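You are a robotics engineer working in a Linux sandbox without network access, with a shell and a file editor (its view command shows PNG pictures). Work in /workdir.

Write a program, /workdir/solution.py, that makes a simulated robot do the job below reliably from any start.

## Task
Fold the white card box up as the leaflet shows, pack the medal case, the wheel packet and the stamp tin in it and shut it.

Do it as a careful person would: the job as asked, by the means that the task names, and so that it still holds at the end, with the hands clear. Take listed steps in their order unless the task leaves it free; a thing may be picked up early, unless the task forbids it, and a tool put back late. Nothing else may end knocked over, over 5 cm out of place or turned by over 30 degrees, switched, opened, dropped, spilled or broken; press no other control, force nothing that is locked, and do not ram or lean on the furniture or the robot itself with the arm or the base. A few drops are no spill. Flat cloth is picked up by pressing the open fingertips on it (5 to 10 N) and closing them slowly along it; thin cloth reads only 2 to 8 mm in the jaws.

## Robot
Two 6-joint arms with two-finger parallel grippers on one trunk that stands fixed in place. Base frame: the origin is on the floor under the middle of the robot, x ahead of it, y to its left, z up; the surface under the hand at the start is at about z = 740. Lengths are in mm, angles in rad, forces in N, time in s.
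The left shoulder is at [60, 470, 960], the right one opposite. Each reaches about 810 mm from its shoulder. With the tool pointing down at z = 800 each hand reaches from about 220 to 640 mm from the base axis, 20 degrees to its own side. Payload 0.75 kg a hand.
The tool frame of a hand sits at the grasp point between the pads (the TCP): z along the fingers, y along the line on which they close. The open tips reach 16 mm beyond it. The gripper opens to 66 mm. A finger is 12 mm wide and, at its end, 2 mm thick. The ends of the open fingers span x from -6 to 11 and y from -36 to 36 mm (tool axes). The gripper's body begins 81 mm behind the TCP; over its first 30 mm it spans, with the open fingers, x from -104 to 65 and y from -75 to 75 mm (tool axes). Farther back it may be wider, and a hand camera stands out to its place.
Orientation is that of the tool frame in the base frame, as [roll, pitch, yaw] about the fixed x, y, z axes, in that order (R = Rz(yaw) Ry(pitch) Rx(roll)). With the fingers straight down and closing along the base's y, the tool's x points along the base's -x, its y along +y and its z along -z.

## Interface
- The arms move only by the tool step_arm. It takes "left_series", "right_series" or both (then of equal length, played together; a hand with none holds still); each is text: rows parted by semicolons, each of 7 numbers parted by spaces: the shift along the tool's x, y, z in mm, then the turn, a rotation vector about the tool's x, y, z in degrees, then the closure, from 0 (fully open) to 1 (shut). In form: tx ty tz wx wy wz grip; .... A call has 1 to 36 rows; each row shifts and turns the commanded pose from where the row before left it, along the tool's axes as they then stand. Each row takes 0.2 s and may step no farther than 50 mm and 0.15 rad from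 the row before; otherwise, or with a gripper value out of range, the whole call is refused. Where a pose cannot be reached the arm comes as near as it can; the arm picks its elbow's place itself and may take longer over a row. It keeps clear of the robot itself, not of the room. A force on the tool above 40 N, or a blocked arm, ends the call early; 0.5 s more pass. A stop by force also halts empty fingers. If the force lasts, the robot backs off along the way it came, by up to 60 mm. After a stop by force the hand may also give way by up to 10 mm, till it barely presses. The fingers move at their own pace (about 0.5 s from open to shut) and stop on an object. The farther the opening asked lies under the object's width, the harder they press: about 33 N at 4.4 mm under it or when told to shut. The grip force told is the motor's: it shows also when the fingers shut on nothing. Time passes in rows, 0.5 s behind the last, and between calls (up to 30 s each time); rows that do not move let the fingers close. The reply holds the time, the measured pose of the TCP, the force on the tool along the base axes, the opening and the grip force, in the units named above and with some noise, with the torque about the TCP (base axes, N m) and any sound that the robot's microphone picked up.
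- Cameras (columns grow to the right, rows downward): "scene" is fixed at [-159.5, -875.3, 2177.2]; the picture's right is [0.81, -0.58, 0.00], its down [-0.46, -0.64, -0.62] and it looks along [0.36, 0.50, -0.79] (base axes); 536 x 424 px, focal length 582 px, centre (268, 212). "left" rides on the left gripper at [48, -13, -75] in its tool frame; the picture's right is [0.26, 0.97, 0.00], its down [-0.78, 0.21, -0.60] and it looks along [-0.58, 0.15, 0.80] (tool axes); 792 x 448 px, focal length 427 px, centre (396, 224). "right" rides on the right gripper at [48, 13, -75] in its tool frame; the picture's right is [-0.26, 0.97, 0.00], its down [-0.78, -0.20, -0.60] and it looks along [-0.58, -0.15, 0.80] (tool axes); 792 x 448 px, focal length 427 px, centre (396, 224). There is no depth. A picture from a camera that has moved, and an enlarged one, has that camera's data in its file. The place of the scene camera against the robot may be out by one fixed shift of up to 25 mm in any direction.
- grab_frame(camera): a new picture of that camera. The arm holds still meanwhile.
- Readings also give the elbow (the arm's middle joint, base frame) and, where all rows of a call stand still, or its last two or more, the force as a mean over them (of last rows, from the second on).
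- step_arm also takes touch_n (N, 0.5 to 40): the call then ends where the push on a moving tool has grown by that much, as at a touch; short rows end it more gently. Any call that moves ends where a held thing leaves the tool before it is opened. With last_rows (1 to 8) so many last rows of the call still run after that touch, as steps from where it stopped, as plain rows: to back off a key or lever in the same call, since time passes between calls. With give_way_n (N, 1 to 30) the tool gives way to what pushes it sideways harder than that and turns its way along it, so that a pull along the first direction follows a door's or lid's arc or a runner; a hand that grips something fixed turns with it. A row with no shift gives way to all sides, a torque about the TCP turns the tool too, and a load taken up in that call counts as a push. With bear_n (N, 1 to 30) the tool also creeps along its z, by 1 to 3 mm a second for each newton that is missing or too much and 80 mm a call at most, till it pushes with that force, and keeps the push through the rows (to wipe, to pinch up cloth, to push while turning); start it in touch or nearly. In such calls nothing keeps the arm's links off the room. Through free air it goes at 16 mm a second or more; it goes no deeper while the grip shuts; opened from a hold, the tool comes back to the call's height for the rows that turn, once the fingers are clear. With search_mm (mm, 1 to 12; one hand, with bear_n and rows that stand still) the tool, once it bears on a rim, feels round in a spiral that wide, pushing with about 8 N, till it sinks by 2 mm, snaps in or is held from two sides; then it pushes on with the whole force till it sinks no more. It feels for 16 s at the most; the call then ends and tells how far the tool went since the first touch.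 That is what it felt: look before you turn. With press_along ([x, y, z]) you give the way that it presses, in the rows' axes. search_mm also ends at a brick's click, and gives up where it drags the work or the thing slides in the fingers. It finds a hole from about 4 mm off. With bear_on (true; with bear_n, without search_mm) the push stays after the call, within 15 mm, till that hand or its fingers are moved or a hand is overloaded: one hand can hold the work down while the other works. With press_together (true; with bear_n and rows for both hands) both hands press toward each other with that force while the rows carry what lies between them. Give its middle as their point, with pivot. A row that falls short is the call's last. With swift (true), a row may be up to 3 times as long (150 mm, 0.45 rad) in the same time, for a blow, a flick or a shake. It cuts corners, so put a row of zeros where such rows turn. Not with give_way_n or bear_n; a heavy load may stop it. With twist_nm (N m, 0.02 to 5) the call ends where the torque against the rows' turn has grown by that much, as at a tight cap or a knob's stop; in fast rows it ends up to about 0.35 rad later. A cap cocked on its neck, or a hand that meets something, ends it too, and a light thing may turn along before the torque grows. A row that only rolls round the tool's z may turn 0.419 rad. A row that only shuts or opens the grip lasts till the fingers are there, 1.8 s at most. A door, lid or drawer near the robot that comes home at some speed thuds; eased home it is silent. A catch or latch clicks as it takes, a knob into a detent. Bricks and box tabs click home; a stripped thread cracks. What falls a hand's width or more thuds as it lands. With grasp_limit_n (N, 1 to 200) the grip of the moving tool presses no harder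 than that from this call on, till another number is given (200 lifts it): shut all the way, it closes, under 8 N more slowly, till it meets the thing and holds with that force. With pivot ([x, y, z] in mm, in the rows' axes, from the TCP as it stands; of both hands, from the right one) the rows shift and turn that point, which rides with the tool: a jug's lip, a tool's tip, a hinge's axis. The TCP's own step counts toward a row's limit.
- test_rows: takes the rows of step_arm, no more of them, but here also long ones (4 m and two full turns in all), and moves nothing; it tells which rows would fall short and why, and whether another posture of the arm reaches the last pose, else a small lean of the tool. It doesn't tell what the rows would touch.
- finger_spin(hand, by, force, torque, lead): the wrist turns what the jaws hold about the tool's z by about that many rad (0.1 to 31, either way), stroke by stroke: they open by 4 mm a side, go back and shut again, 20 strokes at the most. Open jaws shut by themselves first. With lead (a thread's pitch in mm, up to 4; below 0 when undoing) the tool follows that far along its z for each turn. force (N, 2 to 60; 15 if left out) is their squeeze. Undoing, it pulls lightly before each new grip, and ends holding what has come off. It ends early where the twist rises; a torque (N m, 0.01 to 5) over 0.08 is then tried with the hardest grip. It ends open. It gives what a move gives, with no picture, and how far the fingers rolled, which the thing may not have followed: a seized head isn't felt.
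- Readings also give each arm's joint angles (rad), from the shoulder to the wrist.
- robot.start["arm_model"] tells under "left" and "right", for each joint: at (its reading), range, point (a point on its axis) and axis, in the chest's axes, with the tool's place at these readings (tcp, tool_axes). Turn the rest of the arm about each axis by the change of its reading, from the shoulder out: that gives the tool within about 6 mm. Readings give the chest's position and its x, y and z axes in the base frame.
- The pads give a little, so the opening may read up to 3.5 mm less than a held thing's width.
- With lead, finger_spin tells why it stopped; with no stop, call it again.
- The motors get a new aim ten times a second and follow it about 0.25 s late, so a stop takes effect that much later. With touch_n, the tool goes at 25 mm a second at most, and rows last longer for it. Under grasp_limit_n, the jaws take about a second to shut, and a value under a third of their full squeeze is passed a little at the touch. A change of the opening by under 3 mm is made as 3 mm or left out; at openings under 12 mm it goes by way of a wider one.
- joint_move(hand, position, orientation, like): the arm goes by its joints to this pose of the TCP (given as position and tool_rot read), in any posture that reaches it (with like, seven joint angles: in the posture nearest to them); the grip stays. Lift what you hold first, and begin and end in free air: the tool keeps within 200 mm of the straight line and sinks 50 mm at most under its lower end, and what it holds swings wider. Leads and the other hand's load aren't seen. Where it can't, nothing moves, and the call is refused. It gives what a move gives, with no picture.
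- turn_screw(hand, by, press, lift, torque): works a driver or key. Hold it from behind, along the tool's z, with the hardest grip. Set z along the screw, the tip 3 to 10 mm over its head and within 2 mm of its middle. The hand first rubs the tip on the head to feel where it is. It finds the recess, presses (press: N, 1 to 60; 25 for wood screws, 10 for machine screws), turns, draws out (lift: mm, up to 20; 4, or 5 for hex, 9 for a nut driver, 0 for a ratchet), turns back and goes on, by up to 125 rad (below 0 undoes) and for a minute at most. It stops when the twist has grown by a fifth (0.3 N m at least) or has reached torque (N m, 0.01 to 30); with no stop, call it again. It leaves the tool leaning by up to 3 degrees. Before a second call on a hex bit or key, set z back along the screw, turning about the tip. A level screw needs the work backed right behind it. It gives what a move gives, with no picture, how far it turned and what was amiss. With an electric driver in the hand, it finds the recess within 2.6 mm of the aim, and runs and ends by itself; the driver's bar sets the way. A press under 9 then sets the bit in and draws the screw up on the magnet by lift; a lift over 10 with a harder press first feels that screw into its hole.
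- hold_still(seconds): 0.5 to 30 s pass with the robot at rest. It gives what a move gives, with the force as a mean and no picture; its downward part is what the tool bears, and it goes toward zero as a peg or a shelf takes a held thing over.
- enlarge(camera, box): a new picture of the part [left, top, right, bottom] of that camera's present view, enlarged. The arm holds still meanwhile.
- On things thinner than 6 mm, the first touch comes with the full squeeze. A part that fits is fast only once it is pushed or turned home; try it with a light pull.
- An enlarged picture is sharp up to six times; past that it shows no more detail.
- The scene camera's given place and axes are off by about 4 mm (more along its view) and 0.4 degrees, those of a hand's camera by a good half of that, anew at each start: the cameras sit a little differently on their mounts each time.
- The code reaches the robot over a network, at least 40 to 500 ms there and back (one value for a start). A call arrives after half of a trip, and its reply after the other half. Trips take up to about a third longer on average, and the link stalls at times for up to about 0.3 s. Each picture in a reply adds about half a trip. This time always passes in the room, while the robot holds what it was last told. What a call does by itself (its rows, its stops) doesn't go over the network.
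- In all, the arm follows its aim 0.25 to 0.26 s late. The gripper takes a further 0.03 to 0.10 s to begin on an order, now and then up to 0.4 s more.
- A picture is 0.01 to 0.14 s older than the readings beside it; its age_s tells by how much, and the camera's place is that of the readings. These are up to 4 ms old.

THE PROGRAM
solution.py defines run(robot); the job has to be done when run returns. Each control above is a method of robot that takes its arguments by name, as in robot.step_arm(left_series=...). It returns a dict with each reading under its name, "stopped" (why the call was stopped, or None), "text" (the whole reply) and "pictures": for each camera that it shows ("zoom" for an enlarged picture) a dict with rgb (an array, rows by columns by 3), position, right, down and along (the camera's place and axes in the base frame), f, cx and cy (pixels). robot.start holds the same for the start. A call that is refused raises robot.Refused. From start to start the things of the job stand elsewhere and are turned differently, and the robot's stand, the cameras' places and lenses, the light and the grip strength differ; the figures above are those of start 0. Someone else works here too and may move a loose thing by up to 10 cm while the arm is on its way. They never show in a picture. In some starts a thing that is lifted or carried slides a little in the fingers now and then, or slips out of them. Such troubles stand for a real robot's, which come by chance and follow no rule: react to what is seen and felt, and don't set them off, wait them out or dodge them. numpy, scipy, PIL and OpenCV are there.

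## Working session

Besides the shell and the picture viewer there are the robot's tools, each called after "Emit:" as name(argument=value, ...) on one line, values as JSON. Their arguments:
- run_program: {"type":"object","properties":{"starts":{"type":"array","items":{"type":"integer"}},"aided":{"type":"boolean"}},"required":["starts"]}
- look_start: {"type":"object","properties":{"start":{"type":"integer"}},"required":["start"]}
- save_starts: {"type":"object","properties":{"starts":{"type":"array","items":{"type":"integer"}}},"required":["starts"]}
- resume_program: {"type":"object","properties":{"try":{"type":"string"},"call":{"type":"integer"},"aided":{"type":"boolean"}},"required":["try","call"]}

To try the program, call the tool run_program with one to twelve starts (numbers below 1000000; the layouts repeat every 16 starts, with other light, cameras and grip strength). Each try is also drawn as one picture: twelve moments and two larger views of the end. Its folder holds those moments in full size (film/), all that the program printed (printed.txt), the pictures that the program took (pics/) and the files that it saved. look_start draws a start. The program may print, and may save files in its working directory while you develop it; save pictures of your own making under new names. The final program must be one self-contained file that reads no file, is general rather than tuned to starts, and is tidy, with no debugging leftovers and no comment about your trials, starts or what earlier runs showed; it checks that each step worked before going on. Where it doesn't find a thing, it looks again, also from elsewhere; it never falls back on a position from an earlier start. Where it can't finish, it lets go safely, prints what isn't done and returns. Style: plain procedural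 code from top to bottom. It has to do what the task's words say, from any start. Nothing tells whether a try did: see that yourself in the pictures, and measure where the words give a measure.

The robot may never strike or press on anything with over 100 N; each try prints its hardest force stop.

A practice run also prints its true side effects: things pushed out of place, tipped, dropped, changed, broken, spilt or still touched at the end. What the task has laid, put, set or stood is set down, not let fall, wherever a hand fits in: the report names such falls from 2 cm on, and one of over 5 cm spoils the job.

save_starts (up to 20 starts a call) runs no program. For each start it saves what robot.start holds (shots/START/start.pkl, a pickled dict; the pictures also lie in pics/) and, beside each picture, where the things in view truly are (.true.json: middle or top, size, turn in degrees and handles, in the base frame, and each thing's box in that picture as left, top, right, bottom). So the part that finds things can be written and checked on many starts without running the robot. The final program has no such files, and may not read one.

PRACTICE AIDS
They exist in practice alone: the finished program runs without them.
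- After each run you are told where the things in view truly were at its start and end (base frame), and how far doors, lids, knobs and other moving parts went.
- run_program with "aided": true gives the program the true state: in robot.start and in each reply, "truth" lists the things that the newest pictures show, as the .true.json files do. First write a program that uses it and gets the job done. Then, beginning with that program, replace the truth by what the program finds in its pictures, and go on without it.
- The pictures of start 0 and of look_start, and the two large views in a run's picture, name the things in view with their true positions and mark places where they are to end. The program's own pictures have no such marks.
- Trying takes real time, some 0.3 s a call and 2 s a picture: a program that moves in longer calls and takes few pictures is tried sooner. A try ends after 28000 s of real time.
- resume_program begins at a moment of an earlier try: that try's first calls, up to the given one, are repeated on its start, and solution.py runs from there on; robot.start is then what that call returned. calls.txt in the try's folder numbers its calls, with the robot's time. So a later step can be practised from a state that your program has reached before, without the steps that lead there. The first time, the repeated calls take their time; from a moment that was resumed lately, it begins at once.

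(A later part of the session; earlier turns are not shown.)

```bash
cd /workdir/src; cat g_look.py; cat ../tool/dbg.py ../tool/mk.py ../tool/dry.py ../tool/ed.py ../tool/diag.py
```

```text
# ---------------------------------------------------------------- looking


def camera_pose(hand, target, distance, heading, tilt, roll=0.0):
    """Pose that aims the hand's camera at target; the fingers lean by tilt toward heading (rad)."""
    R = rot_z(heading) @ rot_y(-tilt) @ rot_z(roll) @ axes(-UP, Y)
    s = SIDE[hand]
    return target - R @ (distance * vec(-0.58, 0.15 * s, 0.80) + vec(48, -13 * s, -75)), R, 66.0, NO_PUSH


def aim_camera(hand, target, distance, heading):
    """Bring the hand's camera to look down at target, as nearly toward heading as it can."""
    options = [(6 * abs(turn) + 10 * abs(tilt + 0.05) + 0.04 * farther, (distance + farther, heading + turn, tilt))
               for turn in np.arange(-1.5, 1.6, 0.25) for tilt in (-0.35, -0.2, -0.05, 0.1, 0.25)
               for farther in (0, 50, 100)]
    shapes = [card_shape({})]
    option = choose(hand, options, lambda each: [(raised(camera_pose(hand, target, *each), height), shapes)
                                                 for height in (0, -35)], body_now(other_hand(hand)))[1]
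    if option is None:
        park(hand)
    else:
        travel(hand, camera_pose(hand, target, *option))


def view_of(hand, target, distance):
    """A picture of target by a hand's camera, from the side of that hand's shoulder."""
    way = target - shoulder(hand)
    aim_camera(hand, target, distance, np.arctan2(way[1], way[0]))
    wait(0.5)
    return take_view(hand)


def zoomed_scene(scene, centre, radius):
    """An enlarged scene picture of the space round centre."""
    uv = project(view_camera(scene), centre + radius * np.array([level(a) for a in range(0, 360, 30)]))
    low, high = np.maximum(uv.min(0), 0), np.minimum(uv.max(0), scene['rgb'].shape[1::-1])
    return take_view('scene', [int(v) for v in (*low, *high)])


def calibration_pose(hand, taken, rng):
    """A pose that shows the blank from a posture as unlike those already taken as may be."""
    R, origin = box_frame(state['box'])
    options = []
    for tries in range(6000):
        target = origin + R @ vec(rng.uniform(-40, 40), rng.uniform(-60, 200), 0)
        pose = camera_pose(hand, target, rng.uniform(260, 400 + tries / 30), rng.uniform(-np.pi, np.pi),
                           rng.uniform(0, 0.8), rng.uniform(-np.pi, np.pi))
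        (x, y, z), q = pose[0], inverse(hand, *pose[:2])
        if q is not None and q[4] > 0.35 and abs(q[3]) < 1.2 and abs(q[5]) < 2.3 and z > 880 and 270 < x < 470 \
                and SIDE[hand] * y > -150 and (pose[1] @ vec(-0.58, 0, 0.8))[2] < -0.72 + tries / 40000:
            unlike = min((np.linalg.norm((q - other) * [2, 2, 2, 1.5, 1.5, 0.7]) for other in taken), default=z)
            options.append((unlike, pose))
            if len(options) == 25:
                break
    if not options:
        raise Trouble('the %s hand cannot see the blank' % hand)
    return max(options, key=lambda each: each[0])[1]


def find_blank():
    """Find the flat blank in the scene picture, with the arms in other places if they hide it."""
    best = (0.0,)
    for x, y in ((330, 450), (250, 680), (300, 220)):
        for hand in HANDS:
            travel(hand, (vec(x, y * SIDE[hand], 1010), axes(-UP, Y), 66.0, NO_PUSH))
        scene = take_view('scene')
        box, score = search_blank(scene)
        best = max(best, (score, box, scene), key=lambda each: each[0])
        if score > 0.55:
            break
    if best[0] < 0.25:
        raise Trouble('the blank is not to be seen')
    state['box'] = best[1]
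    R, origin = box_frame(state['box'])
    return best[2], zoomed_scene(best[2], origin + R @ vec(0, 68, 0), 280)


def calibrate():
    """Find the errors of the cameras and of the joint readings from views of the flat blank; gives these views."""
    views, rng = list(find_blank()), np.random.default_rng(0)
    ties = [tie for tie in [match_flat(views[1], state['box'], 0.008)] if tie]
    for hand in HANDS:
        park(other_hand(hand))
        taken, matched = [], 0
        while matched < 7 and len(taken) < 12:
            travel(hand, calibration_pose(hand, taken, rng))
            taken.append(state['aim'][hand])
            wait(0.5)
            views.append(take_view(hand))
            tie = match_flat(views[-1], state['box'], 0.16 if matched < 2 else 0.06)
            if tie and adjust(ties + [tie]):
                ties.append(tie)
                matched += 1
                state['aim'] = {each: joints_now(each) for each in HANDS}
        if matched < 4:
            raise Trouble('the %s camera does not make out the blank' % hand)
    return views


def seek_good(name, views=()):
    """Find a good in these views, or else by looking where it last lay and then all over the table."""
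    last = state['goods'].pop(name, None)
    targets = ([] if last is None else [last[:3]]) + [vec(x, y, TABLE) for x in (470, 340, 600)
                                                      for y in (-400, 400, -150, 150)]
    best = max((find_good(view, name) for view in views), key=lambda each: each[1], default=(None, 0.0))
    if best[0] is not None:
        targets.insert(0, best[0][:3])
    while targets and best[1] < 0.8:
        target = targets.pop(0)
        hand = 'left' if target[1] > 0 else 'right'
        park(other_hand(hand))
        place, quality = find_good(view_of(hand, target, 360), name)
        if quality > best[1] + 0.02:
            best = place, quality
            targets.insert(0, place[:3])
    if best[1] < 0.45:
        raise Trouble('the %s is not to be seen' % name)
    state['goods'][name] = best[0]


def survey():
    """Calibrate, and find the blank, the leaflet, the goods and the free table."""
    views = calibrate()
    for hand in HANDS[::-1]:
        views += [view_of(hand, vec(x, y * SIDE[hand], TABLE), 450) for x, y in ((600, 110), (500, 450))]
    state['leaflet'] = find_leaflet(views)
    for name in GOODS:
        seek_good(name, views[-4:] + views[:1])
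    state['table'] = find_table(views)
    state['way'] = np.sign(np.cos(state['box'][2]))
    state['lid hand'], state['front hand'] = HANDS[::int(state['way'])]


def look(hands=None):
    """Measure anew where the box is and how it is folded."""
    R, origin = box_frame(state['box'])
    hands = hands or (state['lid hand'], state['front hand'])
    for hand in hands:
        end = 1 if hand == state['lid hand'] else -1
        aim_camera(hand, origin + R @ vec(0, 40 + 70 * end, 30), 380, state['box'][2] - end * np.pi / 2)
    if state['adrift'] and not state['holder']:
        anchor()
    wait(0.5)
    state['views'] = [take_view(hand) for hand in hands]
    fit_box(state['views'])


import pickle, base64, time, zlib
np.set_printoptions(precision=1, suppress=True, linewidth=200)
SHORT={'left side':'side-','right side':'side+','left front ear':'front ear-','right front ear':'front ear+','left back ear':'back ear-','right back ear':'back ear+','front wall':'front','wall top':'top','inner wall':'inner','back wall':'back','lid':'lid','left lid wing':'wing-','right lid wing':'wing+','lid flap':'flap'}
AB={n:''.join(w[0] for w in n.rstrip('+-').split())+n[len(n.rstrip('+-')):] for n in NAMES+['tilt']}; AB.update(flap='fl',tilt='T')
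DBG=dict(truth={},n=0,depth=0,skip=0,looks=0,t0=time.time(),shown={},stop=99,cheat=False,verbose=())
import builtins
def log(*a):
    with open('log.txt','a') as f: builtins.print(re.sub(r'(?<=\S) +',' ',' '.join(map(str,a))).replace('[ ','['),file=f)
def print(*a,end='\n'):
    log(*a)
    with open('brief.txt','a') as f: builtins.print(*a,end=end,file=f)
    if DBG.get('echo'): builtins.print(*a,end=end)
class Proxy:
    def __init__(s,r): s.r=r; s.start=r.start; s.Refused=r.Refused
    def __getattr__(s,k):
        def f(**o):
            r=getattr(s.r,k)(**o)
            if k not in('grab_frame','enlarge'): DBG['truth']={}
            else: DBG['raw']=next(iter(r['pictures'].values()))['rgb']
            for t in r.get('truth',[]): DBG['truth'][SHORT.get(t['name'][15:],t['name'])]=t
            for l in r.get('text','').split('\n'):
                if any(w in l for w in('short by','body','heard')): print('   !t=%.0f'%r['clock'],l[:110])
            if r.get('stopped'): print('   !stop t=%.0f'%r['clock'],r['stopped'][:110])
            return r
        return f
def true_state():
    T=DBG['truth']; f={n:t['now'] for n,t in T.items() if 'now' in t}
    pts=[(n,vec(*t['centre'])) for n,t in T.items() if n in('white card box','front','top','inner','back','lid','flap')]
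    if 'white card box' not in T: return None,f
    DBG['last']=T
    b=T['white card box']; yaw=np.radians(b['yaw']); c=vec(*b['centre'])
    f['tilt']=np.degrees(np.arcsin(np.clip((c[2]-741.4)/129.7,0,1))) if c[2]>745 else 0.0
    P=np.array([p for _,p in pts]); L=(P-c)@rot_z(yaw)
    if np.ptp(L[:,1])>150: k=np.polyfit(L[:,1],L[:,0],1); yaw-=k[0]; c=c+k[1]*rot_z(yaw)@X
    B=rot_z(yaw)@rot_x(-np.radians(f['tilt']))
    for sg,k in SIGNS.items():
        for e,m in(('front ear',-1),('back ear',1)):
            if 'side'+sg not in f and e+sg in T: a=m*k*vec(*T[e+sg]['axis'])@B; f['side'+sg]=np.degrees(np.arctan2(a[2],k*a[0]))
    if 'back' not in f and 'lid' in T and not f['tilt']: a=(vec(*T['lid']['pivot'])-c)@B; f['back']=np.degrees(np.arctan2(a[2],a[1]-81.7))
    c=c-rot_z(yaw)@Y*129.7*(1-np.cos(np.radians(f['tilt'])))
    return vec(c[0],c[1],yaw),f
def to_mine(b):
    t0,m0=state['frame']; d=wrap(m0[2]-t0[2])
    return np.append(m0[:2]+(rot_z(d)@np.append((b-t0)[:2],0))[:2],wrap(b[2]+d))
def ff(*names): T=DBG['truth']; return '/'.join('%.0f'%T[n]['now'] if n in T else '?' for n in names)
def err(h): return np.round((tips(pose_now(h))-tips(pose_aimed(h)))@box_frame(state['box'])[0]).astype(int)
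_take_view=take_view
def take_view(*a):
    v=_take_view(*a); v['raw']=DBG.get('raw'); return v
def slim(v): return {**{k:x for k,x in v.items() if k in('name','lens','place','axes','joints')},'png':cv2.imencode('.png',v['raw'])[1]}
_fit_box=globals().get('fit_box')
def fit_box(views):
    prior=(state['box'].copy(),dict(state['folds'])); b,f=true_state(); b=None if b is None else to_mine(b); DBG['looks']+=1
    if views[0]['raw'] is not None and views[0]['raw'].shape[0]>50:
        pickle.dump(dict(views=[slim(v) for v in views],prior=prior,box=b,folds=f,**{k:state.get(k) for k in('errors','goods','leaflet','holder','aim','opening','way')}),open('look_%04d.pkl'%state['reply']['clock'],'wb'))
    s=''
    if DBG['cheat']:
        state['folds'].update(f)
        if b is not None: state['box']=b
        s=' unseen '+' '.join(AB[n] for n in NAMES[1:] if n not in f) if 0<len(f)<15 else ''
    else:
        t=time.time(); _fit_box(views)
        bad=['%s:%.0f'%(AB[n],f[n]) for n in f if abs(f[n]-state['folds'][n])>4 and n not in('top','inner')]
        if 'top' in f and 'inner' in f and abs(f['top']+f['inner']-state['folds']['top']-state['folds']['inner'])>6: bad.append('t+i:%.0f'%(f['top']+f['inner']))
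        if b is not None and (np.abs((b-state['box'])[:2]).max()>2.5 or abs(wrap(b[2]-state['box'][2]))>.015): bad.append('box %s'%np.round((state['box']-b)*[1,1,57]))
        s=' TRUE '+' '.join(bad) if bad else ''
    now={**{AB[n]:v for n,v in state['folds'].items()},'x':state['box'][0],'y':state['box'][1],'yaw':np.degrees(state['box'][2])}
    ch={k:v for k,v in now.items() if abs(v-DBG['shown'].get(k,0))>2.5}; DBG['shown'].update(ch)
    print('  >',' '.join('%s=%.0f'%kv for kv in ch.items())+s)
def save(tag):
    d={k:v for k,v in state.items() if k not in('robot','reply','views')}; d['clock']=state['reply']['clock']; d['n']=DBG['n']
    pickle.dump(d,open('state_%s.pkl'%tag,'wb'))
class Halt(BaseException): pass
def stepwise(fn):
    def g(*a,**k):
        if DBG['depth']==0:
            DBG['n']+=1
            if DBG['n']<DBG['skip']: return
            save(DBG['n'])
            if DBG['n']>=DBG['stop']: raise Halt
            if fn.__name__!='insist' or not a[2](): print('#%d %s t=%.0f '%(DBG['n'],a[0] if isinstance(a[0],str) else fn.__name__,state['reply']['clock']),end='')
        DBG['depth']+=1
        try: return fn(*a,**k)
        finally: DBG['depth']-=1
    return g
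insist,clear_way,shift_box=stepwise(insist),stepwise(clear_way),stepwise(shift_box)
_arrange=arrange
def arrange(plan):
    costs=[]
    def p(): r=plan(); costs.append(r[0]); return r
    t=time.time()
    try: r=_arrange(p)
    finally: print(' [c%.0f%s]'%(costs[-1],' from %.0f, %d plans %.0fs'%(costs[0],len(costs),time.time()-t) if len(costs)>1 else ''),end='')
    return r
_play=play
def play(paths,**o):
    try: _play(paths,**o)
    finally:
        if 'frame' in state:
            b,f=true_state(); old=DBG.setdefault('logged',{}); R,o_=box_frame(state['box'])
            if b is not None: d=to_mine(b)-state['box']; d[2]=wrap(d[2]); d=np.append((np.append(d[:2],0)@R)[:2],57*d[2]); f.update(dx=d[0],dy=d[1],dyaw=d[2])
            ch={k:v for k,v in f.items() if abs(v-old.get(k,0))>1.5}; old.update(ch)
            log('    %.0f'%state['reply']['clock'],*['%s%s e%s %.1f'%(h[0],np.round((tips(pose_aimed(h))-o_)@R).astype(int),err(h),jaws(h)) for h in paths],'|',*['%s=%.0f'%(AB.get(k,k),v) for k,v in ch.items()])
_seek_good=seek_good
def seek_good(name,*a,**k):
    _seek_good(name,*a,**k); t=DBG['truth'].get(name)
    if t and 'frame' in state:
        m=to_mine(vec(*t['centre'][:2],np.radians(t['yaw']))); g=state['goods'][name]; d=np.append(g[:2]-m[:2],57*wrap((g[3]-m[2])*symmetry(name))/symmetry(name))
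        if np.abs(d).max()>3: print('  (%s off %s)'%(name,np.round(d)),end='')
_find_table=find_table
def find_table(views):
    if views[0].get('raw') is not None: pickle.dump(dict(views=[slim(v) for v in views],**{k:state[k] for k in('errors','box','goods','leaflet')}),open('survey.pkl','wb'))
    return _find_table(views)
_calibrate=calibrate
def calibrate():
    v=_calibrate()
    if 'truth' in state['robot'].start:
        state['robot'].grab_frame(camera='scene'); state['frame']=(true_state()[0],state['box'].copy())
    return v
_begin,_survey,_run=begin,survey,run
def begin(robot):
    if 'STATE' not in globals(): return _begin(robot)
    state.update(pickle.loads(zlib.decompress(base64.b64decode(STATE)))); state['robot']=robot; state['reply']=robot.start; DBG['skip']=DBG.get('jump',state['n'])
    if 'left_position' not in robot.start: wait(.5)
    DBG['shown']={AB[n]:v for n,v in state['folds'].items()}
def survey():
    if 'STATE' not in globals(): _survey()
def run(robot):
    try: _run(Proxy(robot))
    except Halt: print('halt')
    except Exception:
        import traceback; print(''.join(traceback.format_exc().splitlines(True)[-7:]))
    print('end t=%.0f real %.0f'%(state['reply']['clock'],time.time()-DBG['t0']))
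#!/usr/bin/env python3
"""mk.py [final] [from=RUN:N] [key=value ...] [x=EXTRA.py]  -> solution.py (and tool/lib.py)"""
import sys,glob,base64,zlib,pickle,py_compile
src=''.join(open(f).read() for f in sorted(glob.glob('/workdir/src/*.py')))
open('/workdir/tool/lib.py','w').write(src)
if 'lib' in sys.argv: sys.exit()
if 'final' not in sys.argv:
    opts=dict(a.split('=',1) for a in sys.argv[1:])
    src+=open('/workdir/tool/dbg.py').read()
    if 'from' in opts:
        r,n=opts.pop('from').split(':'); d=glob.glob('/workdir/runs/%03d_*'%int(r))[0]; b=open(d+'/state_%s.pkl'%n,'rb').read()
        src+='STATE=%r\n'%base64.b64encode(zlib.compress(b)).decode(); t=pickle.loads(b)['clock']
        c=[l.split() for l in open(d+'/calls.txt')]; c=[l for l in c if len(l)>3 and l[3] in('step_arm','hold_still','joint_move')]
        print('resume',d.split('/')[-1],min(c,key=lambda l:abs(float(l[1])-t))[:4],t)
    if 'x' in opts: src+=open(opts.pop('x')).read()
    for k,v in opts.items(): src+='DBG[%r]=%s\n'%(k,v)
open('/workdir/solution.py','w').write(src); py_compile.compile('/workdir/solution.py',doraise=True)
"""dry.py LAYOUT...: kinematic run of solution.py (built with dbg) with an ideal card"""
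import sys,runpy,numpy as np,json,pickle,os,glob
from scipy.spatial.transform import Rotation as Ro
os.makedirs('/tmp/dry',exist_ok=True); os.chdir('/tmp/dry')
for lay in sys.argv[1:]:
    g=runpy.run_path('/workdir/solution.py'); G=g['run'].__globals__; state=G['state']; G['DBG'].update(cheat=True,echo=True)
    start=pickle.load(open('/workdir/shots/%s/start.pkl'%lay,'rb'))
    class Fake:
        class Refused(Exception): pass
        def __init__(s):
            s.start=start; s.t=0; s.calls=s.pics=0; s.pose={h:[np.array(start[h+'_position']),Ro.from_euler('xyz',start[h+'_tool_rot']).as_matrix(),66] for h in('left','right')}; s.held=1.7; s.first=True
        def rep(s):
            r={'clock':s.t,'stopped':None,'text':''}; s.calls+=1
            for h,(p,R,o) in s.pose.items():
                if h in state['aim']: q=state['aim'][h]
                else: q=G['inverse'](h,p,R,strict=False)
                r.update({h+'_position':list(p),h+'_tool_rot':list(Ro.from_matrix(R).as_euler('xyz')),h+'_opening':max(o,s.held),h+'_joint angles':list(np.insert(G['inverse'](h,p,R,like=q,strict=False),2,0))})
            return r
        def hold_still(s,seconds): s.t+=seconds; return s.rep()
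        def joint_move(s,**k): return s.rep()
        def step_arm(s,**k):
            for h in('left','right'):
                if h+'_series' in k:
                    rows=np.array([[float(v) for v in r.split()] for r in k[h+'_series'].split(';')])
                    assert len(rows)<=36 and np.linalg.norm(rows[:,:3],axis=1).max()<=50 and np.radians(np.linalg.norm(rows[:,3:6],axis=1)).max()<=.15,('refused',np.abs(rows).max(0))
                    q=s.aims[h]; s.pose[h]=[*G['forward'](h,q-G['joint_error'](q,state['errors'][h])),66*(1-rows[-1,6])]
            s.t+=.2*len(rows)+.5
            return s.rep()
        def grab_frame(s,camera,box=None):
            s.pics+=1
            p=start['pictures'][camera] if s.first else {'rgb':np.zeros((20,20,3),'u1'),'position':[0,0,2000],'right':[1,0,0],'down':[0,-1,0],'along':[0,0,-1],'f':500,'cx':10,'cy':10}
            return {'pictures':{camera:p,'zoom':p}}
        enlarge=grab_frame
    F=Fake(); F.aims={}
    def rows_for(hand,path,f=G['rows_for']): F.aims[hand]=path[-1][0]; return f(hand,path)
    G['rows_for']=rows_for
    def survey():
        saved=[f for f in glob.glob('/workdir/runs/*/state_1.pkl') if int(f.split('start')[1].split('/')[0])%16==int(lay)]
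        if saved:
            d=pickle.load(open(sorted(saved)[-1],'rb')); state.update({k:d[k] for k in('box','goods','leaflet','table','way','lid hand','front hand')}); F.first=False; return
        T={t['name']:t for f in glob.glob('/workdir/shots/%s/pics/*.true.json'%lay) for t in json.load(open(f))['things']}
        b=T['white card box']; state['box']=np.array([*b['centre'][:2],np.radians(b['yaw'])])
        for k,n in enumerate(G['GOODS']): t=T.get(n,{'centre':[400+60*k,-500+1000*(k==0)],'yaw':0}); state['goods'][n]=np.array([*t['centre'][:2],740,np.radians(t['yaw'])])
        views=[G['take_view']('scene')]; F.first=False
        state['leaflet']=G['find_leaflet'](views); gr=G['table_grid'](4.)[::5,::5].reshape(-1,3)-[0,0,3]; state['table']=gr[(gr[:,0]>330)&(gr[:,0]<700)&(abs(gr[:,1])<520)]
        state['way']=np.sign(np.cos(state['box'][2])); state['lid hand'],state['front hand']=G['HANDS'][::int(state['way'])]
        print('leaflet',[l[1] for l in state['leaflet']])
    if 'STATE' in G: F.first=False; F.start={}
    else: G['survey']=survey
    G['seek_good']=lambda *a,**k:None; G['find_good']=lambda *a,**k:(None,0)
    def held(name,w):
        f=G[name]
        def h(*a):
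            keep=F.held; F.held=w(*a)
            try: return f(*a)
            finally: F.held=keep
        G[name]=h
    held('move_good',lambda n,goal:(print(' (%s->%s)'%(n,goal[:2].round()),end=''),G['GOODS'][n][1]-1)[1]); held('tuck_front',lambda k:8.5); held('carry_box',lambda k:1.7)
    print('=== layout',lay); g['run'](F); print('calls',F.calls,'pics',F.pics)
import glob
def sub(a,b,n=1):
    fs=[f for f in sorted(glob.glob('/workdir/src/*.py')) if a in open(f).read()]
    assert fs and (n==0 or sum(open(f).read().count(a) for f in fs)==n),(a[:60],[(f,open(f).read().count(a)) for f in fs])
    for f in fs: s=open(f).read(); open(f,'w').write(s.replace(a,b))
def fn(text,after=None):
    """replace the function of that name (or insert after another); a bare name deletes it"""
    import re
    text=text.strip('\n'); name=re.match(r'(?:def )?(\w+)',text).group(1); key=after or name
    for f in sorted(glob.glob('/workdir/src/*.py')):
        s=open(f).read(); m=re.search(r'^def %s\(.*?(?=\n\n\n|\n*\Z)'%key,s,re.S|re.M)
        if m:
            if after: s=s[:m.end()]+'\n\n\n'+text+s[m.end():]
            elif text==name: s=s[:m.start()]+s[m.end():].lstrip('\n')
            else: s=s[:m.start()]+text+s[m.end():]
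            open(f,'w').write(s.rstrip('\n')+'\n'); return
    raise KeyError(key)
from lib import *
import pickle
np.set_printoptions(precision=2,suppress=True,linewidth=200)
def why(hand,pose,shapes,other=None):
    q=inverse(hand,*pose[:2])
    if q is None: return '--'
    body=balls(hand,q,pose[2]); t=tightness(body,shapes,other); s='%.0f'%strain(q)
    if t>.5:
        w='?'
        if tightness(body,[],None)>=t-.01: w='table' if abs(12-(body[:-20,2]-body[:-20,3]-TABLE).min()-t)<.01 else 'room'
        elif tightness(body,shapes,None)<t-.01: w='other'
        else:
            R,o=box_frame(state['box']); g=np.min([gaps((body[:,:3]-o)@R,Q,tt,PANEL_LOW,PANEL_HIGH)-body[:,3:]+np.where(np.arange(len(body))[:,None]<len(body)-20,-8,np.where(sh,2,99)) for Q,tt,sh in shapes],0); i,j=np.unravel_index(g.argmin(),g.shape); w='%s#%d'%(NAMES[j],i)
        s+='+%.0f(%s)'%(2*t,w)
    return s
def course(hand,grip,co): print(grip,*[why(hand,pinch_pose(grip,f),[card_shape(f,NAMES)]) for f in stages(co,45)],sep='  ')
```

```bash
cd /workdir/src; cat h_skills.py
```

```text
# ---------------------------------------------------------------- holding, pinching and pushing card

# Points on the edges of the shut fingers, from the middle of their tips.
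SHUT = np.array([[np.interp(d, (0, 18, 42, 60), x), side * np.interp(d, (0, 18, 42, 60), (2, 12, 22, 28)), -d]
                 for x in ((-2, -9, -20, -22), (9, 13, 20, 22)) for side in (-1, 1) for d in range(0, 61, 3)])


def sprung(degrees):
    """About where a crease comes to rest after it was held at this angle."""
    return 0.6 * degrees - 4


def rocked(degrees):
    """The folds with the lid flat on the table and the rest of the blank tipped up."""
    return {'tilt': degrees, 'back': 0.0, 'lid': degrees}


def hold_pose(hold, height=CARD, push=NO_PUSH):
    spot, T, opening = hold
    return at(vec(*spot, height) - lowest_corner(T), T, opening, push)


def plan_pair(hand, options, steps_of, spots, headings=range(0, 360, 30)):
    """The best of the options for a hand, and how the other holds the card down at one of the spots meanwhile."""
    cost, option, swept = choose(hand, options, steps_of)
    if option is None or not spots:
        return cost, hand, option, None
    steps = steps_of(option)
    shapes = steps[0][1] + steps[len(steps) // 2][1] + steps[-1][1]
    holds = [(0.5 * k + 0.04 * tilt + 0.1 * (56 - opening),
              (spot, axes(lean(tilt, level(heading)), roll * level(heading + 90)), opening))
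             for k, spot in enumerate(spots) for tilt in (10, 25, 40) for heading in headings for roll in (1, -1)
             for opening in (56.0, 16.0)]
    extra, hold, _ = choose(other_hand(hand), holds,
                            lambda each: [(hold_pose(each), shapes), (hold_pose(each, 70), steps[0][1])], swept)
    return cost + extra, hand, option, hold


def press(hand, hold, force=16.0, clear=14.0):
    """Press the card to the table with both finger tips, which touch nothing above the height clear."""
    travel(hand, hold_pose(hold, 110))
    move(hand, hold_pose(hold, clear))
    trim(hand)
    state['holder'], state['hold'] = hand, hold_pose(hold, CARD, -force * UP)
    move(hand, hold_pose(hold), state['hold'], step=3)


def braced(push):
    """The holder's move that keeps its hold and adds a push along the table, given in the box frame."""
    p, R, opening, down = state['hold']
    return {state['holder']: [(p, R, opening, down + box_frame(state['box'])[0] @ push)]}


def unpress():
    move(state['holder'], raised(state['hold'], 0), raised(state['hold'], 110))
    if state['folds']['tilt']:
        state['folds'].update(tilt=0.0, lid=22.0)
    state['holder'] = None


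def stages(course, step):
    """Sets of fold angles that lead through a course of such, in steps of at most so many degrees."""
    result = [{**state['folds'], **course[0]}]
    for goal in course[1:]:
        start = result[-1]
        count = int(np.ceil(max(abs(goal[name] - start[name]) for name in goal) / step + 1e-3))
        result += [{**start, **{name: start[name] + (goal[name] - start[name]) * (k + 1) / count for name in goal}}
                   for k in range(count)]
    return result


def pinch_pose(grip, folds, push=NO_PUSH):
    """The pose that pinches a panel at a spot, along a heading in the flat blank, steep enough to clear the table."""
    name, spot, heading, roll = grip
    Q, t = panel_frames({**state['folds'], **folds})[name]
    tip, T = Q @ vec(*spot, 0) + t, axes(Q @ level(heading), roll * Q[:, 2])
    lack = np.radians(47 * (1 - tip[2] / 110)) + np.arcsin(np.clip(T[2, 2], -1, 1))
    if lack > 0:
        T = rot(lack * unit(np.cross(UP, T[:, 2]))) @ T
    return at(tip - 2.5 * T[:, 0], T, 0.0, push)


def plan_pinch(hand, name, choices, course, opening, spots=(), headings=range(0, 360, 30)):
    """Plan to pinch a panel by one of the choices (price, spot, heading) and lead it through a course of folds."""
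    shaped = [(folds, [card_shape(folds, NAMES)]) for folds in stages(course, 45)]

    def steps(grip):
        return [(backed(pinch_pose(grip, course[0]), 50, opening), shaped[0][1])] \
            + [(pinch_pose(grip, folds), shapes) for folds, shapes in shaped]

    options = [(price, (name, spot, heading, roll)) for price, spot, heading in choices for roll in (1, -1)]
    return plan_pair(hand, options, steps, spots, headings)


def check_pinch(hand, name):
    if not 0.7 < jaws(hand) < 7:
        raise Trouble('the fingers do not hold the %s' % name.rstrip('+-'))


def pinch(hand, grip, opening):
    pose = pinch_pose(grip, {})
    travel(hand, raised(backed(pose, 70, opening), 25))
    move(hand, backed(pose, 50, opening))
    trim(hand)
    move(hand, backed(pose, 0, opening))
    move(hand, pose)
    check_pinch(hand, grip[0])


def lead(hand, grip, course, push_of=lambda folds: NO_PUSH):
    """Lead the pinched panel through a course of folds."""
    way = stages([{}, *course], 10)[1:]
    move(hand, *[pinch_pose(grip, folds, push_of(folds)) for folds in way], step=6)
    state['folds'] = way[-1]
    check_pinch(hand, grip[0])


def release(hand, opening=30.0):
    pose = pose_aimed(hand)
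    move(hand, backed(pose, 0, opening), loose=True)
    move(hand, backed(pose, 70, opening), loose=True)


def poke(folds, name, spot, T):
    """Where the shut finger tips are when they touch a panel's outer face at spot.

    Gives the place of the tips, the way into the face, and how far from spot the fingers really touch."""
    Q, t = panel_frames({**state['folds'], **folds})[name]
    fingers = vec(*spot, 0) + SHUT @ T.T @ Q
    depth = np.where(within(PANELS[name][3], fingers), fingers[:, 2], -np.inf)
    return Q @ vec(*spot, -CARD / 2 - depth.max()) + t, Q[:, 2], np.linalg.norm(fingers[depth.argmax(), :2] - spot)


def push_panel(name, top, targets, spots, force, seconds, setting=None):
    """Push a panel on to the angle top with shut finger tips and keep it there, while the other hand holds the card."""
    start, setting = state['folds'][name], setting or {}
    course = [{**setting, name: angle} for angle in np.linspace(start, top, 3)]
    shapes, options = [card_shape(folds, [name]) for folds in course], []
    for target in targets:
        for tilt, heading, turn in np.ndindex(3, 12, 8):
            T = axes(lean(15 + 14 * tilt, level(30 * heading)), level(45 * turn))
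            places, _, astray = zip(*[poke(folds, name, target, T) for folds in course])
            options.append((0.15 * (max(astray) + astray[-1]) + 0.5 * tilt, (target, T, places)))

    def steps(option):
        return [(at(place, option[1]), [shape]) for place, shape in zip(option[2], shapes)]

    def arc(angle, push=0.0):
        place, inward, _ = poke({**setting, name: angle}, name, target, T)
        return at(place, T, 0.0, push * inward)

    hand, (target, T, _), hold = arrange(lambda: cheapest(plan_pair(each, options, steps, spots) for each in HANDS))
    press(other_hand(hand), hold, 14, 45 if setting else 14)
    state['folds'].update(setting)
    travel(hand, raised(arc(start - 14), 80))
    move(hand, raised(arc(start - 14), 20))
    trim(hand)
    move(hand, arc(start - 14), *[arc(angle, force) for angle in np.linspace(start, top, 10)], step=4)
    wait(seconds)
    free = max(start, sprung(top)) - 22
    move(hand, *[arc(angle) for angle in np.linspace(top, free, 8)], raised(arc(free), 80), step=6)
    state['folds'][name] = max(start + 6, sprung(top))
    unpress()


# ---------------------------------------------------------------- moving the goods


def grasp_pose(place, grip, opening, height=0.0):
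    """The pose that holds a good at place, or this much higher."""
    turn, tilt = grip
    T = rot_z(place[3] + turn) @ axes(lean(tilt, X), Y)
    return place[:3] + (6 + height) * UP - TIP * T[:, 2] - 3 * T[:, 0], T, opening, NO_PUSH


def plan_good(name, goal):
    """The hand, its grip and the good's yaw at the goal, for taking a good to the place goal."""
    place, size, shapes = state['goods'].pop(name), GOODS[name], [card_shape({})]
    options = [(0.1 * abs(tilt), ((turn, tilt), goal + [0, 0, 0, flip - turn]))
               for turn in np.arange(symmetry(name)) * 2 * np.pi / symmetry(name)
               for tilt in range(-40, 41, 10) for flip in (0, np.pi)]

    def steps(option):
        return [(grasp_pose(where, option[0], opening, height), shapes) for where, opening, height in
                ((place, 66, 0), (place, 66, 80), (option[1], size[1], 80), (option[1], size[1] + 6, 0))]

    plan = cheapest(plan_pair(hand, options, steps, ()) for hand in HANDS)
    state['goods'][name] = place
    return plan


def pick(name, goal):
    """Grasp a good in a way that allows setting it down at goal; gives the hand, its grip and the two places."""
    for _ in range(6):
        place = state['goods'][name]
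        _, hand, option, _ = plan_good(name, goal)
        if option is None:
            raise Trouble('the %s is out of reach' % name)
        grip, end = option
        park(other_hand(hand))
        travel(hand, grasp_pose(place, grip, 66, 100))
        move(hand, grasp_pose(place, grip, 66, 36))
        trim(hand)
        seek_good(name, [take_view(hand)])
        seen = state['goods'][name]
        turn = wrap((seen[3] - place[3]) * symmetry(name)) / symmetry(name)
        if np.linalg.norm(pose_aimed(hand)[0] - grasp_pose(seen, grip, 66, 36)[0]) < 25 and abs(turn) < 0.25:
            place = vec(*seen[:3], place[3] + turn)
            move(hand, grasp_pose(place, grip, 66, 24), grasp_pose(place, grip, 66), step=4)
            move(hand, grasp_pose(place, grip, 0), grasp_limit_n=12)
            wait(1)
            if abs(jaws(hand) + 1 - GOODS[name][1]) > 4:
                raise Trouble('the fingers do not hold the %s' % name)
            return hand, grip, place, end
    raise Trouble('the %s does not stay in its place' % name)


def carry_good(hand, name, grip, start, end):
    """Carry the grasped good from start to above end, no higher than what lies between asks for."""
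    roll = [inverse(hand, *grasp_pose(place, grip, 0)[:2]) for place in (start, end)]
    poses = [forward(hand, q) for q in np.linspace(*roll, 21)]
    shapes, size, heights = [card_shape({})], GOODS[name], []
    p0, R0 = poses[0]
    lattice = np.array([[x, y, 0.25] for x in np.linspace(-0.5, 0.5, 7) for y in np.linspace(-0.5, 0.5, 5)])
    held = (start[:3] + lattice * size @ rot_z(start[3]).T - p0) @ R0
    poses = [(vec(*p[:2], p0[2]), R, 0.0, NO_PUSH) for p, R in poses]
    for p, R, _, _ in poses:
        lacks = []
        for height in range(16, 200, 8):
            q = inverse(hand, p + height * UP, R, strict=False)
            load = np.c_[p + height * UP + held @ R.T, np.full(len(held), 5.0)]
            lacks.append((tightness(np.vstack([load, balls(hand, q, size[1])]), shapes) + 0.01 * height, height))
        heights.append(min(lacks)[1])
    way = [raised(pose, max(heights[max(0, k - 1):k + 2])) for k, pose in enumerate(poses)]
    move(hand, way[0], step=6)
    move(hand, *way[1:], step=14)


def move_good(name, goal):
    """Pick a good up and set it down at the place goal."""
    hand, grip, start, end = pick(name, goal)
    del state['goods'][name]
    try:
        carry_good(hand, name, grip, start, end)
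        trim(hand)
        pose = grasp_pose(end, grip, 0)
        expected = end + np.append(pose_now(hand)[0] - pose[0], 0)
        seen, quality = find_good(take_view(hand), name, expected[2])
        if quality > 0.7:
            end = end - np.append(np.clip((seen - expected)[:2], -25, 25), [0, 0])
        move(hand, (vec(*grasp_pose(end, grip, 0)[0][:2], pose_aimed(hand)[0][2]), *pose[1:]))
        move(hand, grasp_pose(end, grip, 0, 10), step=6)
        trim(hand)
        move(hand, grasp_pose(end, grip, 0), step=3)
        move(hand, grasp_pose(end, grip, GOODS[name][1] + 6), loose=True)
        move(hand, grasp_pose(end, grip, GOODS[name][1] + 6, 75), loose=True, grasp_limit_n=200)
    finally:
        state['goods'][name] = vec(*tips(pose_now(hand))[:2], goal[2], end[3])
    seek_good(name, [take_view(hand)])


# ---------------------------------------------------------------- moving the box

RIM = np.array([[side * x, y, CARD] for side in (1, -1) for x, y in ((85, -190), (135, -140), (135, 135), (122, 260),
                                                                     (65, 325))])


def places_between(start, goal, count):
    return start + np.outer(np.linspace(0, 1, count), np.append((goal - start)[:2], wrap(goal[2] - start[2])))


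def work_places(turning=True):
    """Places for the box, on the table and off the leaflet, the handiest first."""
    way, places = state['way'], []
    square = 0.0 if way > 0 else np.pi
    turns = np.radians(np.arange(-24, 25, 12)) if turning else [wrap(state['box'][2] - square)]
    for x, y, turn in [(x, y, turn) for x in range(335, 490, 25) for y in range(-155, 95, 35) for turn in turns]:
        R, origin = box_frame(vec(x, way * y, square + turn))
        on_table = cdist(origin + np.outer((-110, 0, 190), R @ Y), state['table']).min(1).max() < 45
        if on_table and all(gaps(origin + RIM @ R.T, Q[None], t[None], low, high).min() > 25
                            for Q, t, low, high in state['leaflet']):
            places.append((np.linalg.norm([x - 410, 0.5 * (y + 50), 150 * turn]), vec(x, way * y, wrap(square + turn))))
    return [place for _, place in sorted(places, key=lambda each: each[0])]


def in_the_way(points, goal, margin):
    """Which points lie near the card's way to the place goal, or where a hand works before its front there."""
    before = goal - 110 * box_frame(goal)[0] @ Y
    return np.any([blank_cover(points, box, margin) for box in (*places_between(state['box'], goal, 6), before)], axis=0)


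def clear_way(goal):
    """Put aside the goods that lie where the box is to go."""
    def put_aside(name):
        place, spots = state['goods'][name], state['table']
        others = [each[:3] for other, each in state['goods'].items() if other != name]
        free = ~in_the_way(spots, goal, 80) & (cdist(spots, others).min(1) > 115)
        free &= np.abs(cdist(spots, [shoulder(hand) for hand in HANDS]).min(1) - 460) < 100
        for Q, t, low, high in state['leaflet']:
            free &= gaps(spots, Q[None], t[None], low, high)[:, 0] > 110
        for spot in sorted(spots[free], key=lambda spot: np.linalg.norm(spot - place[:3]))[::5]:
            if plan_good(name, np.append(spot, 0))[0] < EASY:
                return move_good(name, np.append(spot, 0))
        raise Trouble('there is no room for the %s' % name)

    for name in GOODS:
        insist('put the %s aside' % name, lambda attempt: put_aside(name),
               lambda: not in_the_way(good_corners(name, state['goods'][name]), goal, 12).any(), check=None)


def can_carry():
    """Whether the flap stands high enough to be pinched."""
    Q, t = panel_frames(state['folds'])['flap']
    return (Q @ vec(0, 305, 0) + t)[2] > (16 if state['folds']['flap'] > 35 else 34)


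def carried(pose, box):
    """A pose as it would be if the box took the hand along to the place box."""
    (R0, origin0), (R1, origin1) = box_frame(state['box']), box_frame(box)
    return origin1 + R1 @ R0.T @ (pose[0] - origin0), R1 @ R0.T @ pose[1], pose[2], pose[3]


def carry_box(goal):
    """Pinch the flap and draw the box over the table to the place goal."""
    hand, boxes = state['lid hand'], places_between(state['box'], goal, 7)
    options = [(0.1 * abs(turn), ('flap', (0, 305), turn - 90, roll)) for turn in range(-45, 46, 15) for roll in (1, -1)]
    grip = choose(hand, options, lambda each: [(carried(backed(pinch_pose(each, {}), distance, 40), box), [])
                                               for box in boxes[::3] for distance in (0, 70)])[1]
    if grip is None:
        raise Trouble('the flap is out of reach')
    pinch(hand, grip, 40)
    move(hand, *[carried(pinch_pose(grip, {}), box) for box in boxes])
    state['box'] = goal
    release(hand, 40)


def nudge_box(way, distance):
    """Shove the flat blank along one of its axes, with two finger tips against its edge."""
    edge = vec(0, 68, 0) - (134 if way[0] else 254) * way
    options = [(0.15 * tilt, axes(lean(tilt, -way), roll * np.cross(UP, way))) for tilt in (0, 10, 20, 30)
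               for roll in (1, -1)]

    def pose(T, ahead, height, push=NO_PUSH):
        return at(edge + ahead * way + height * UP - lowest_corner(T), T, 56.0, push)

    def steps(T):
        return [(pose(T, ahead, height), []) for ahead in (-22, distance) for height in (3, 80)]

    _, hand, T, _ = cheapest(plan_pair(each, options, steps, ()) for each in HANDS)
    if T is not None:
        park(other_hand(hand))
        travel(hand, pose(T, -22, 80))
        move(hand, pose(T, -22, 12))
        trim(hand)
        move(hand, pose(T, -22, 0), pose(T, -22, 0, -6 * UP), pose(T, distance - 4, 0, 2 * way - 6 * UP), step=5)
        move(hand, pose(T, distance - 14, 0), pose(T, distance - 14, 80))
        state['box'] = state['box'] + distance * box_frame(state['box'])[0] @ way


def shift_box(goal):
    """Bring the box to the place goal."""
    clear_way(goal)
    if can_carry():
        carry_box(goal)
        look()
        return
    for axis in (X, Y, X):
        distance = (box_frame(goal)[1] - box_frame(state['box'])[1]) @ box_frame(state['box'])[0] @ axis
        if abs(distance) > 15:
            nudge_box(np.sign(distance) * axis, abs(distance))
            look()


def arrange(plan):
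    """Make a plan, which gives its cost first; where that is high, first move the box to a place where it is lower."""
    for _ in range(2):
        here, best = state['box'], plan()
        if best[0] <= EASY:
            return best[1:]
        goal, bound = None, best[0] - 6
        for k, place in enumerate(work_places(can_carry())[:120]):
            if bound < EASY - 6 + 0.1 * k:
                break
            state['box'] = place
            cost = plan()[0] + 0.05 * k
            if cost < bound:
                goal, bound = place, cost
        state['box'] = here
        if goal is None:
            break
        shift_box(goal)
    best = plan()
    if best[0] == np.inf:
        raise Trouble('the hands cannot get at the card')
    return best[1:]
```

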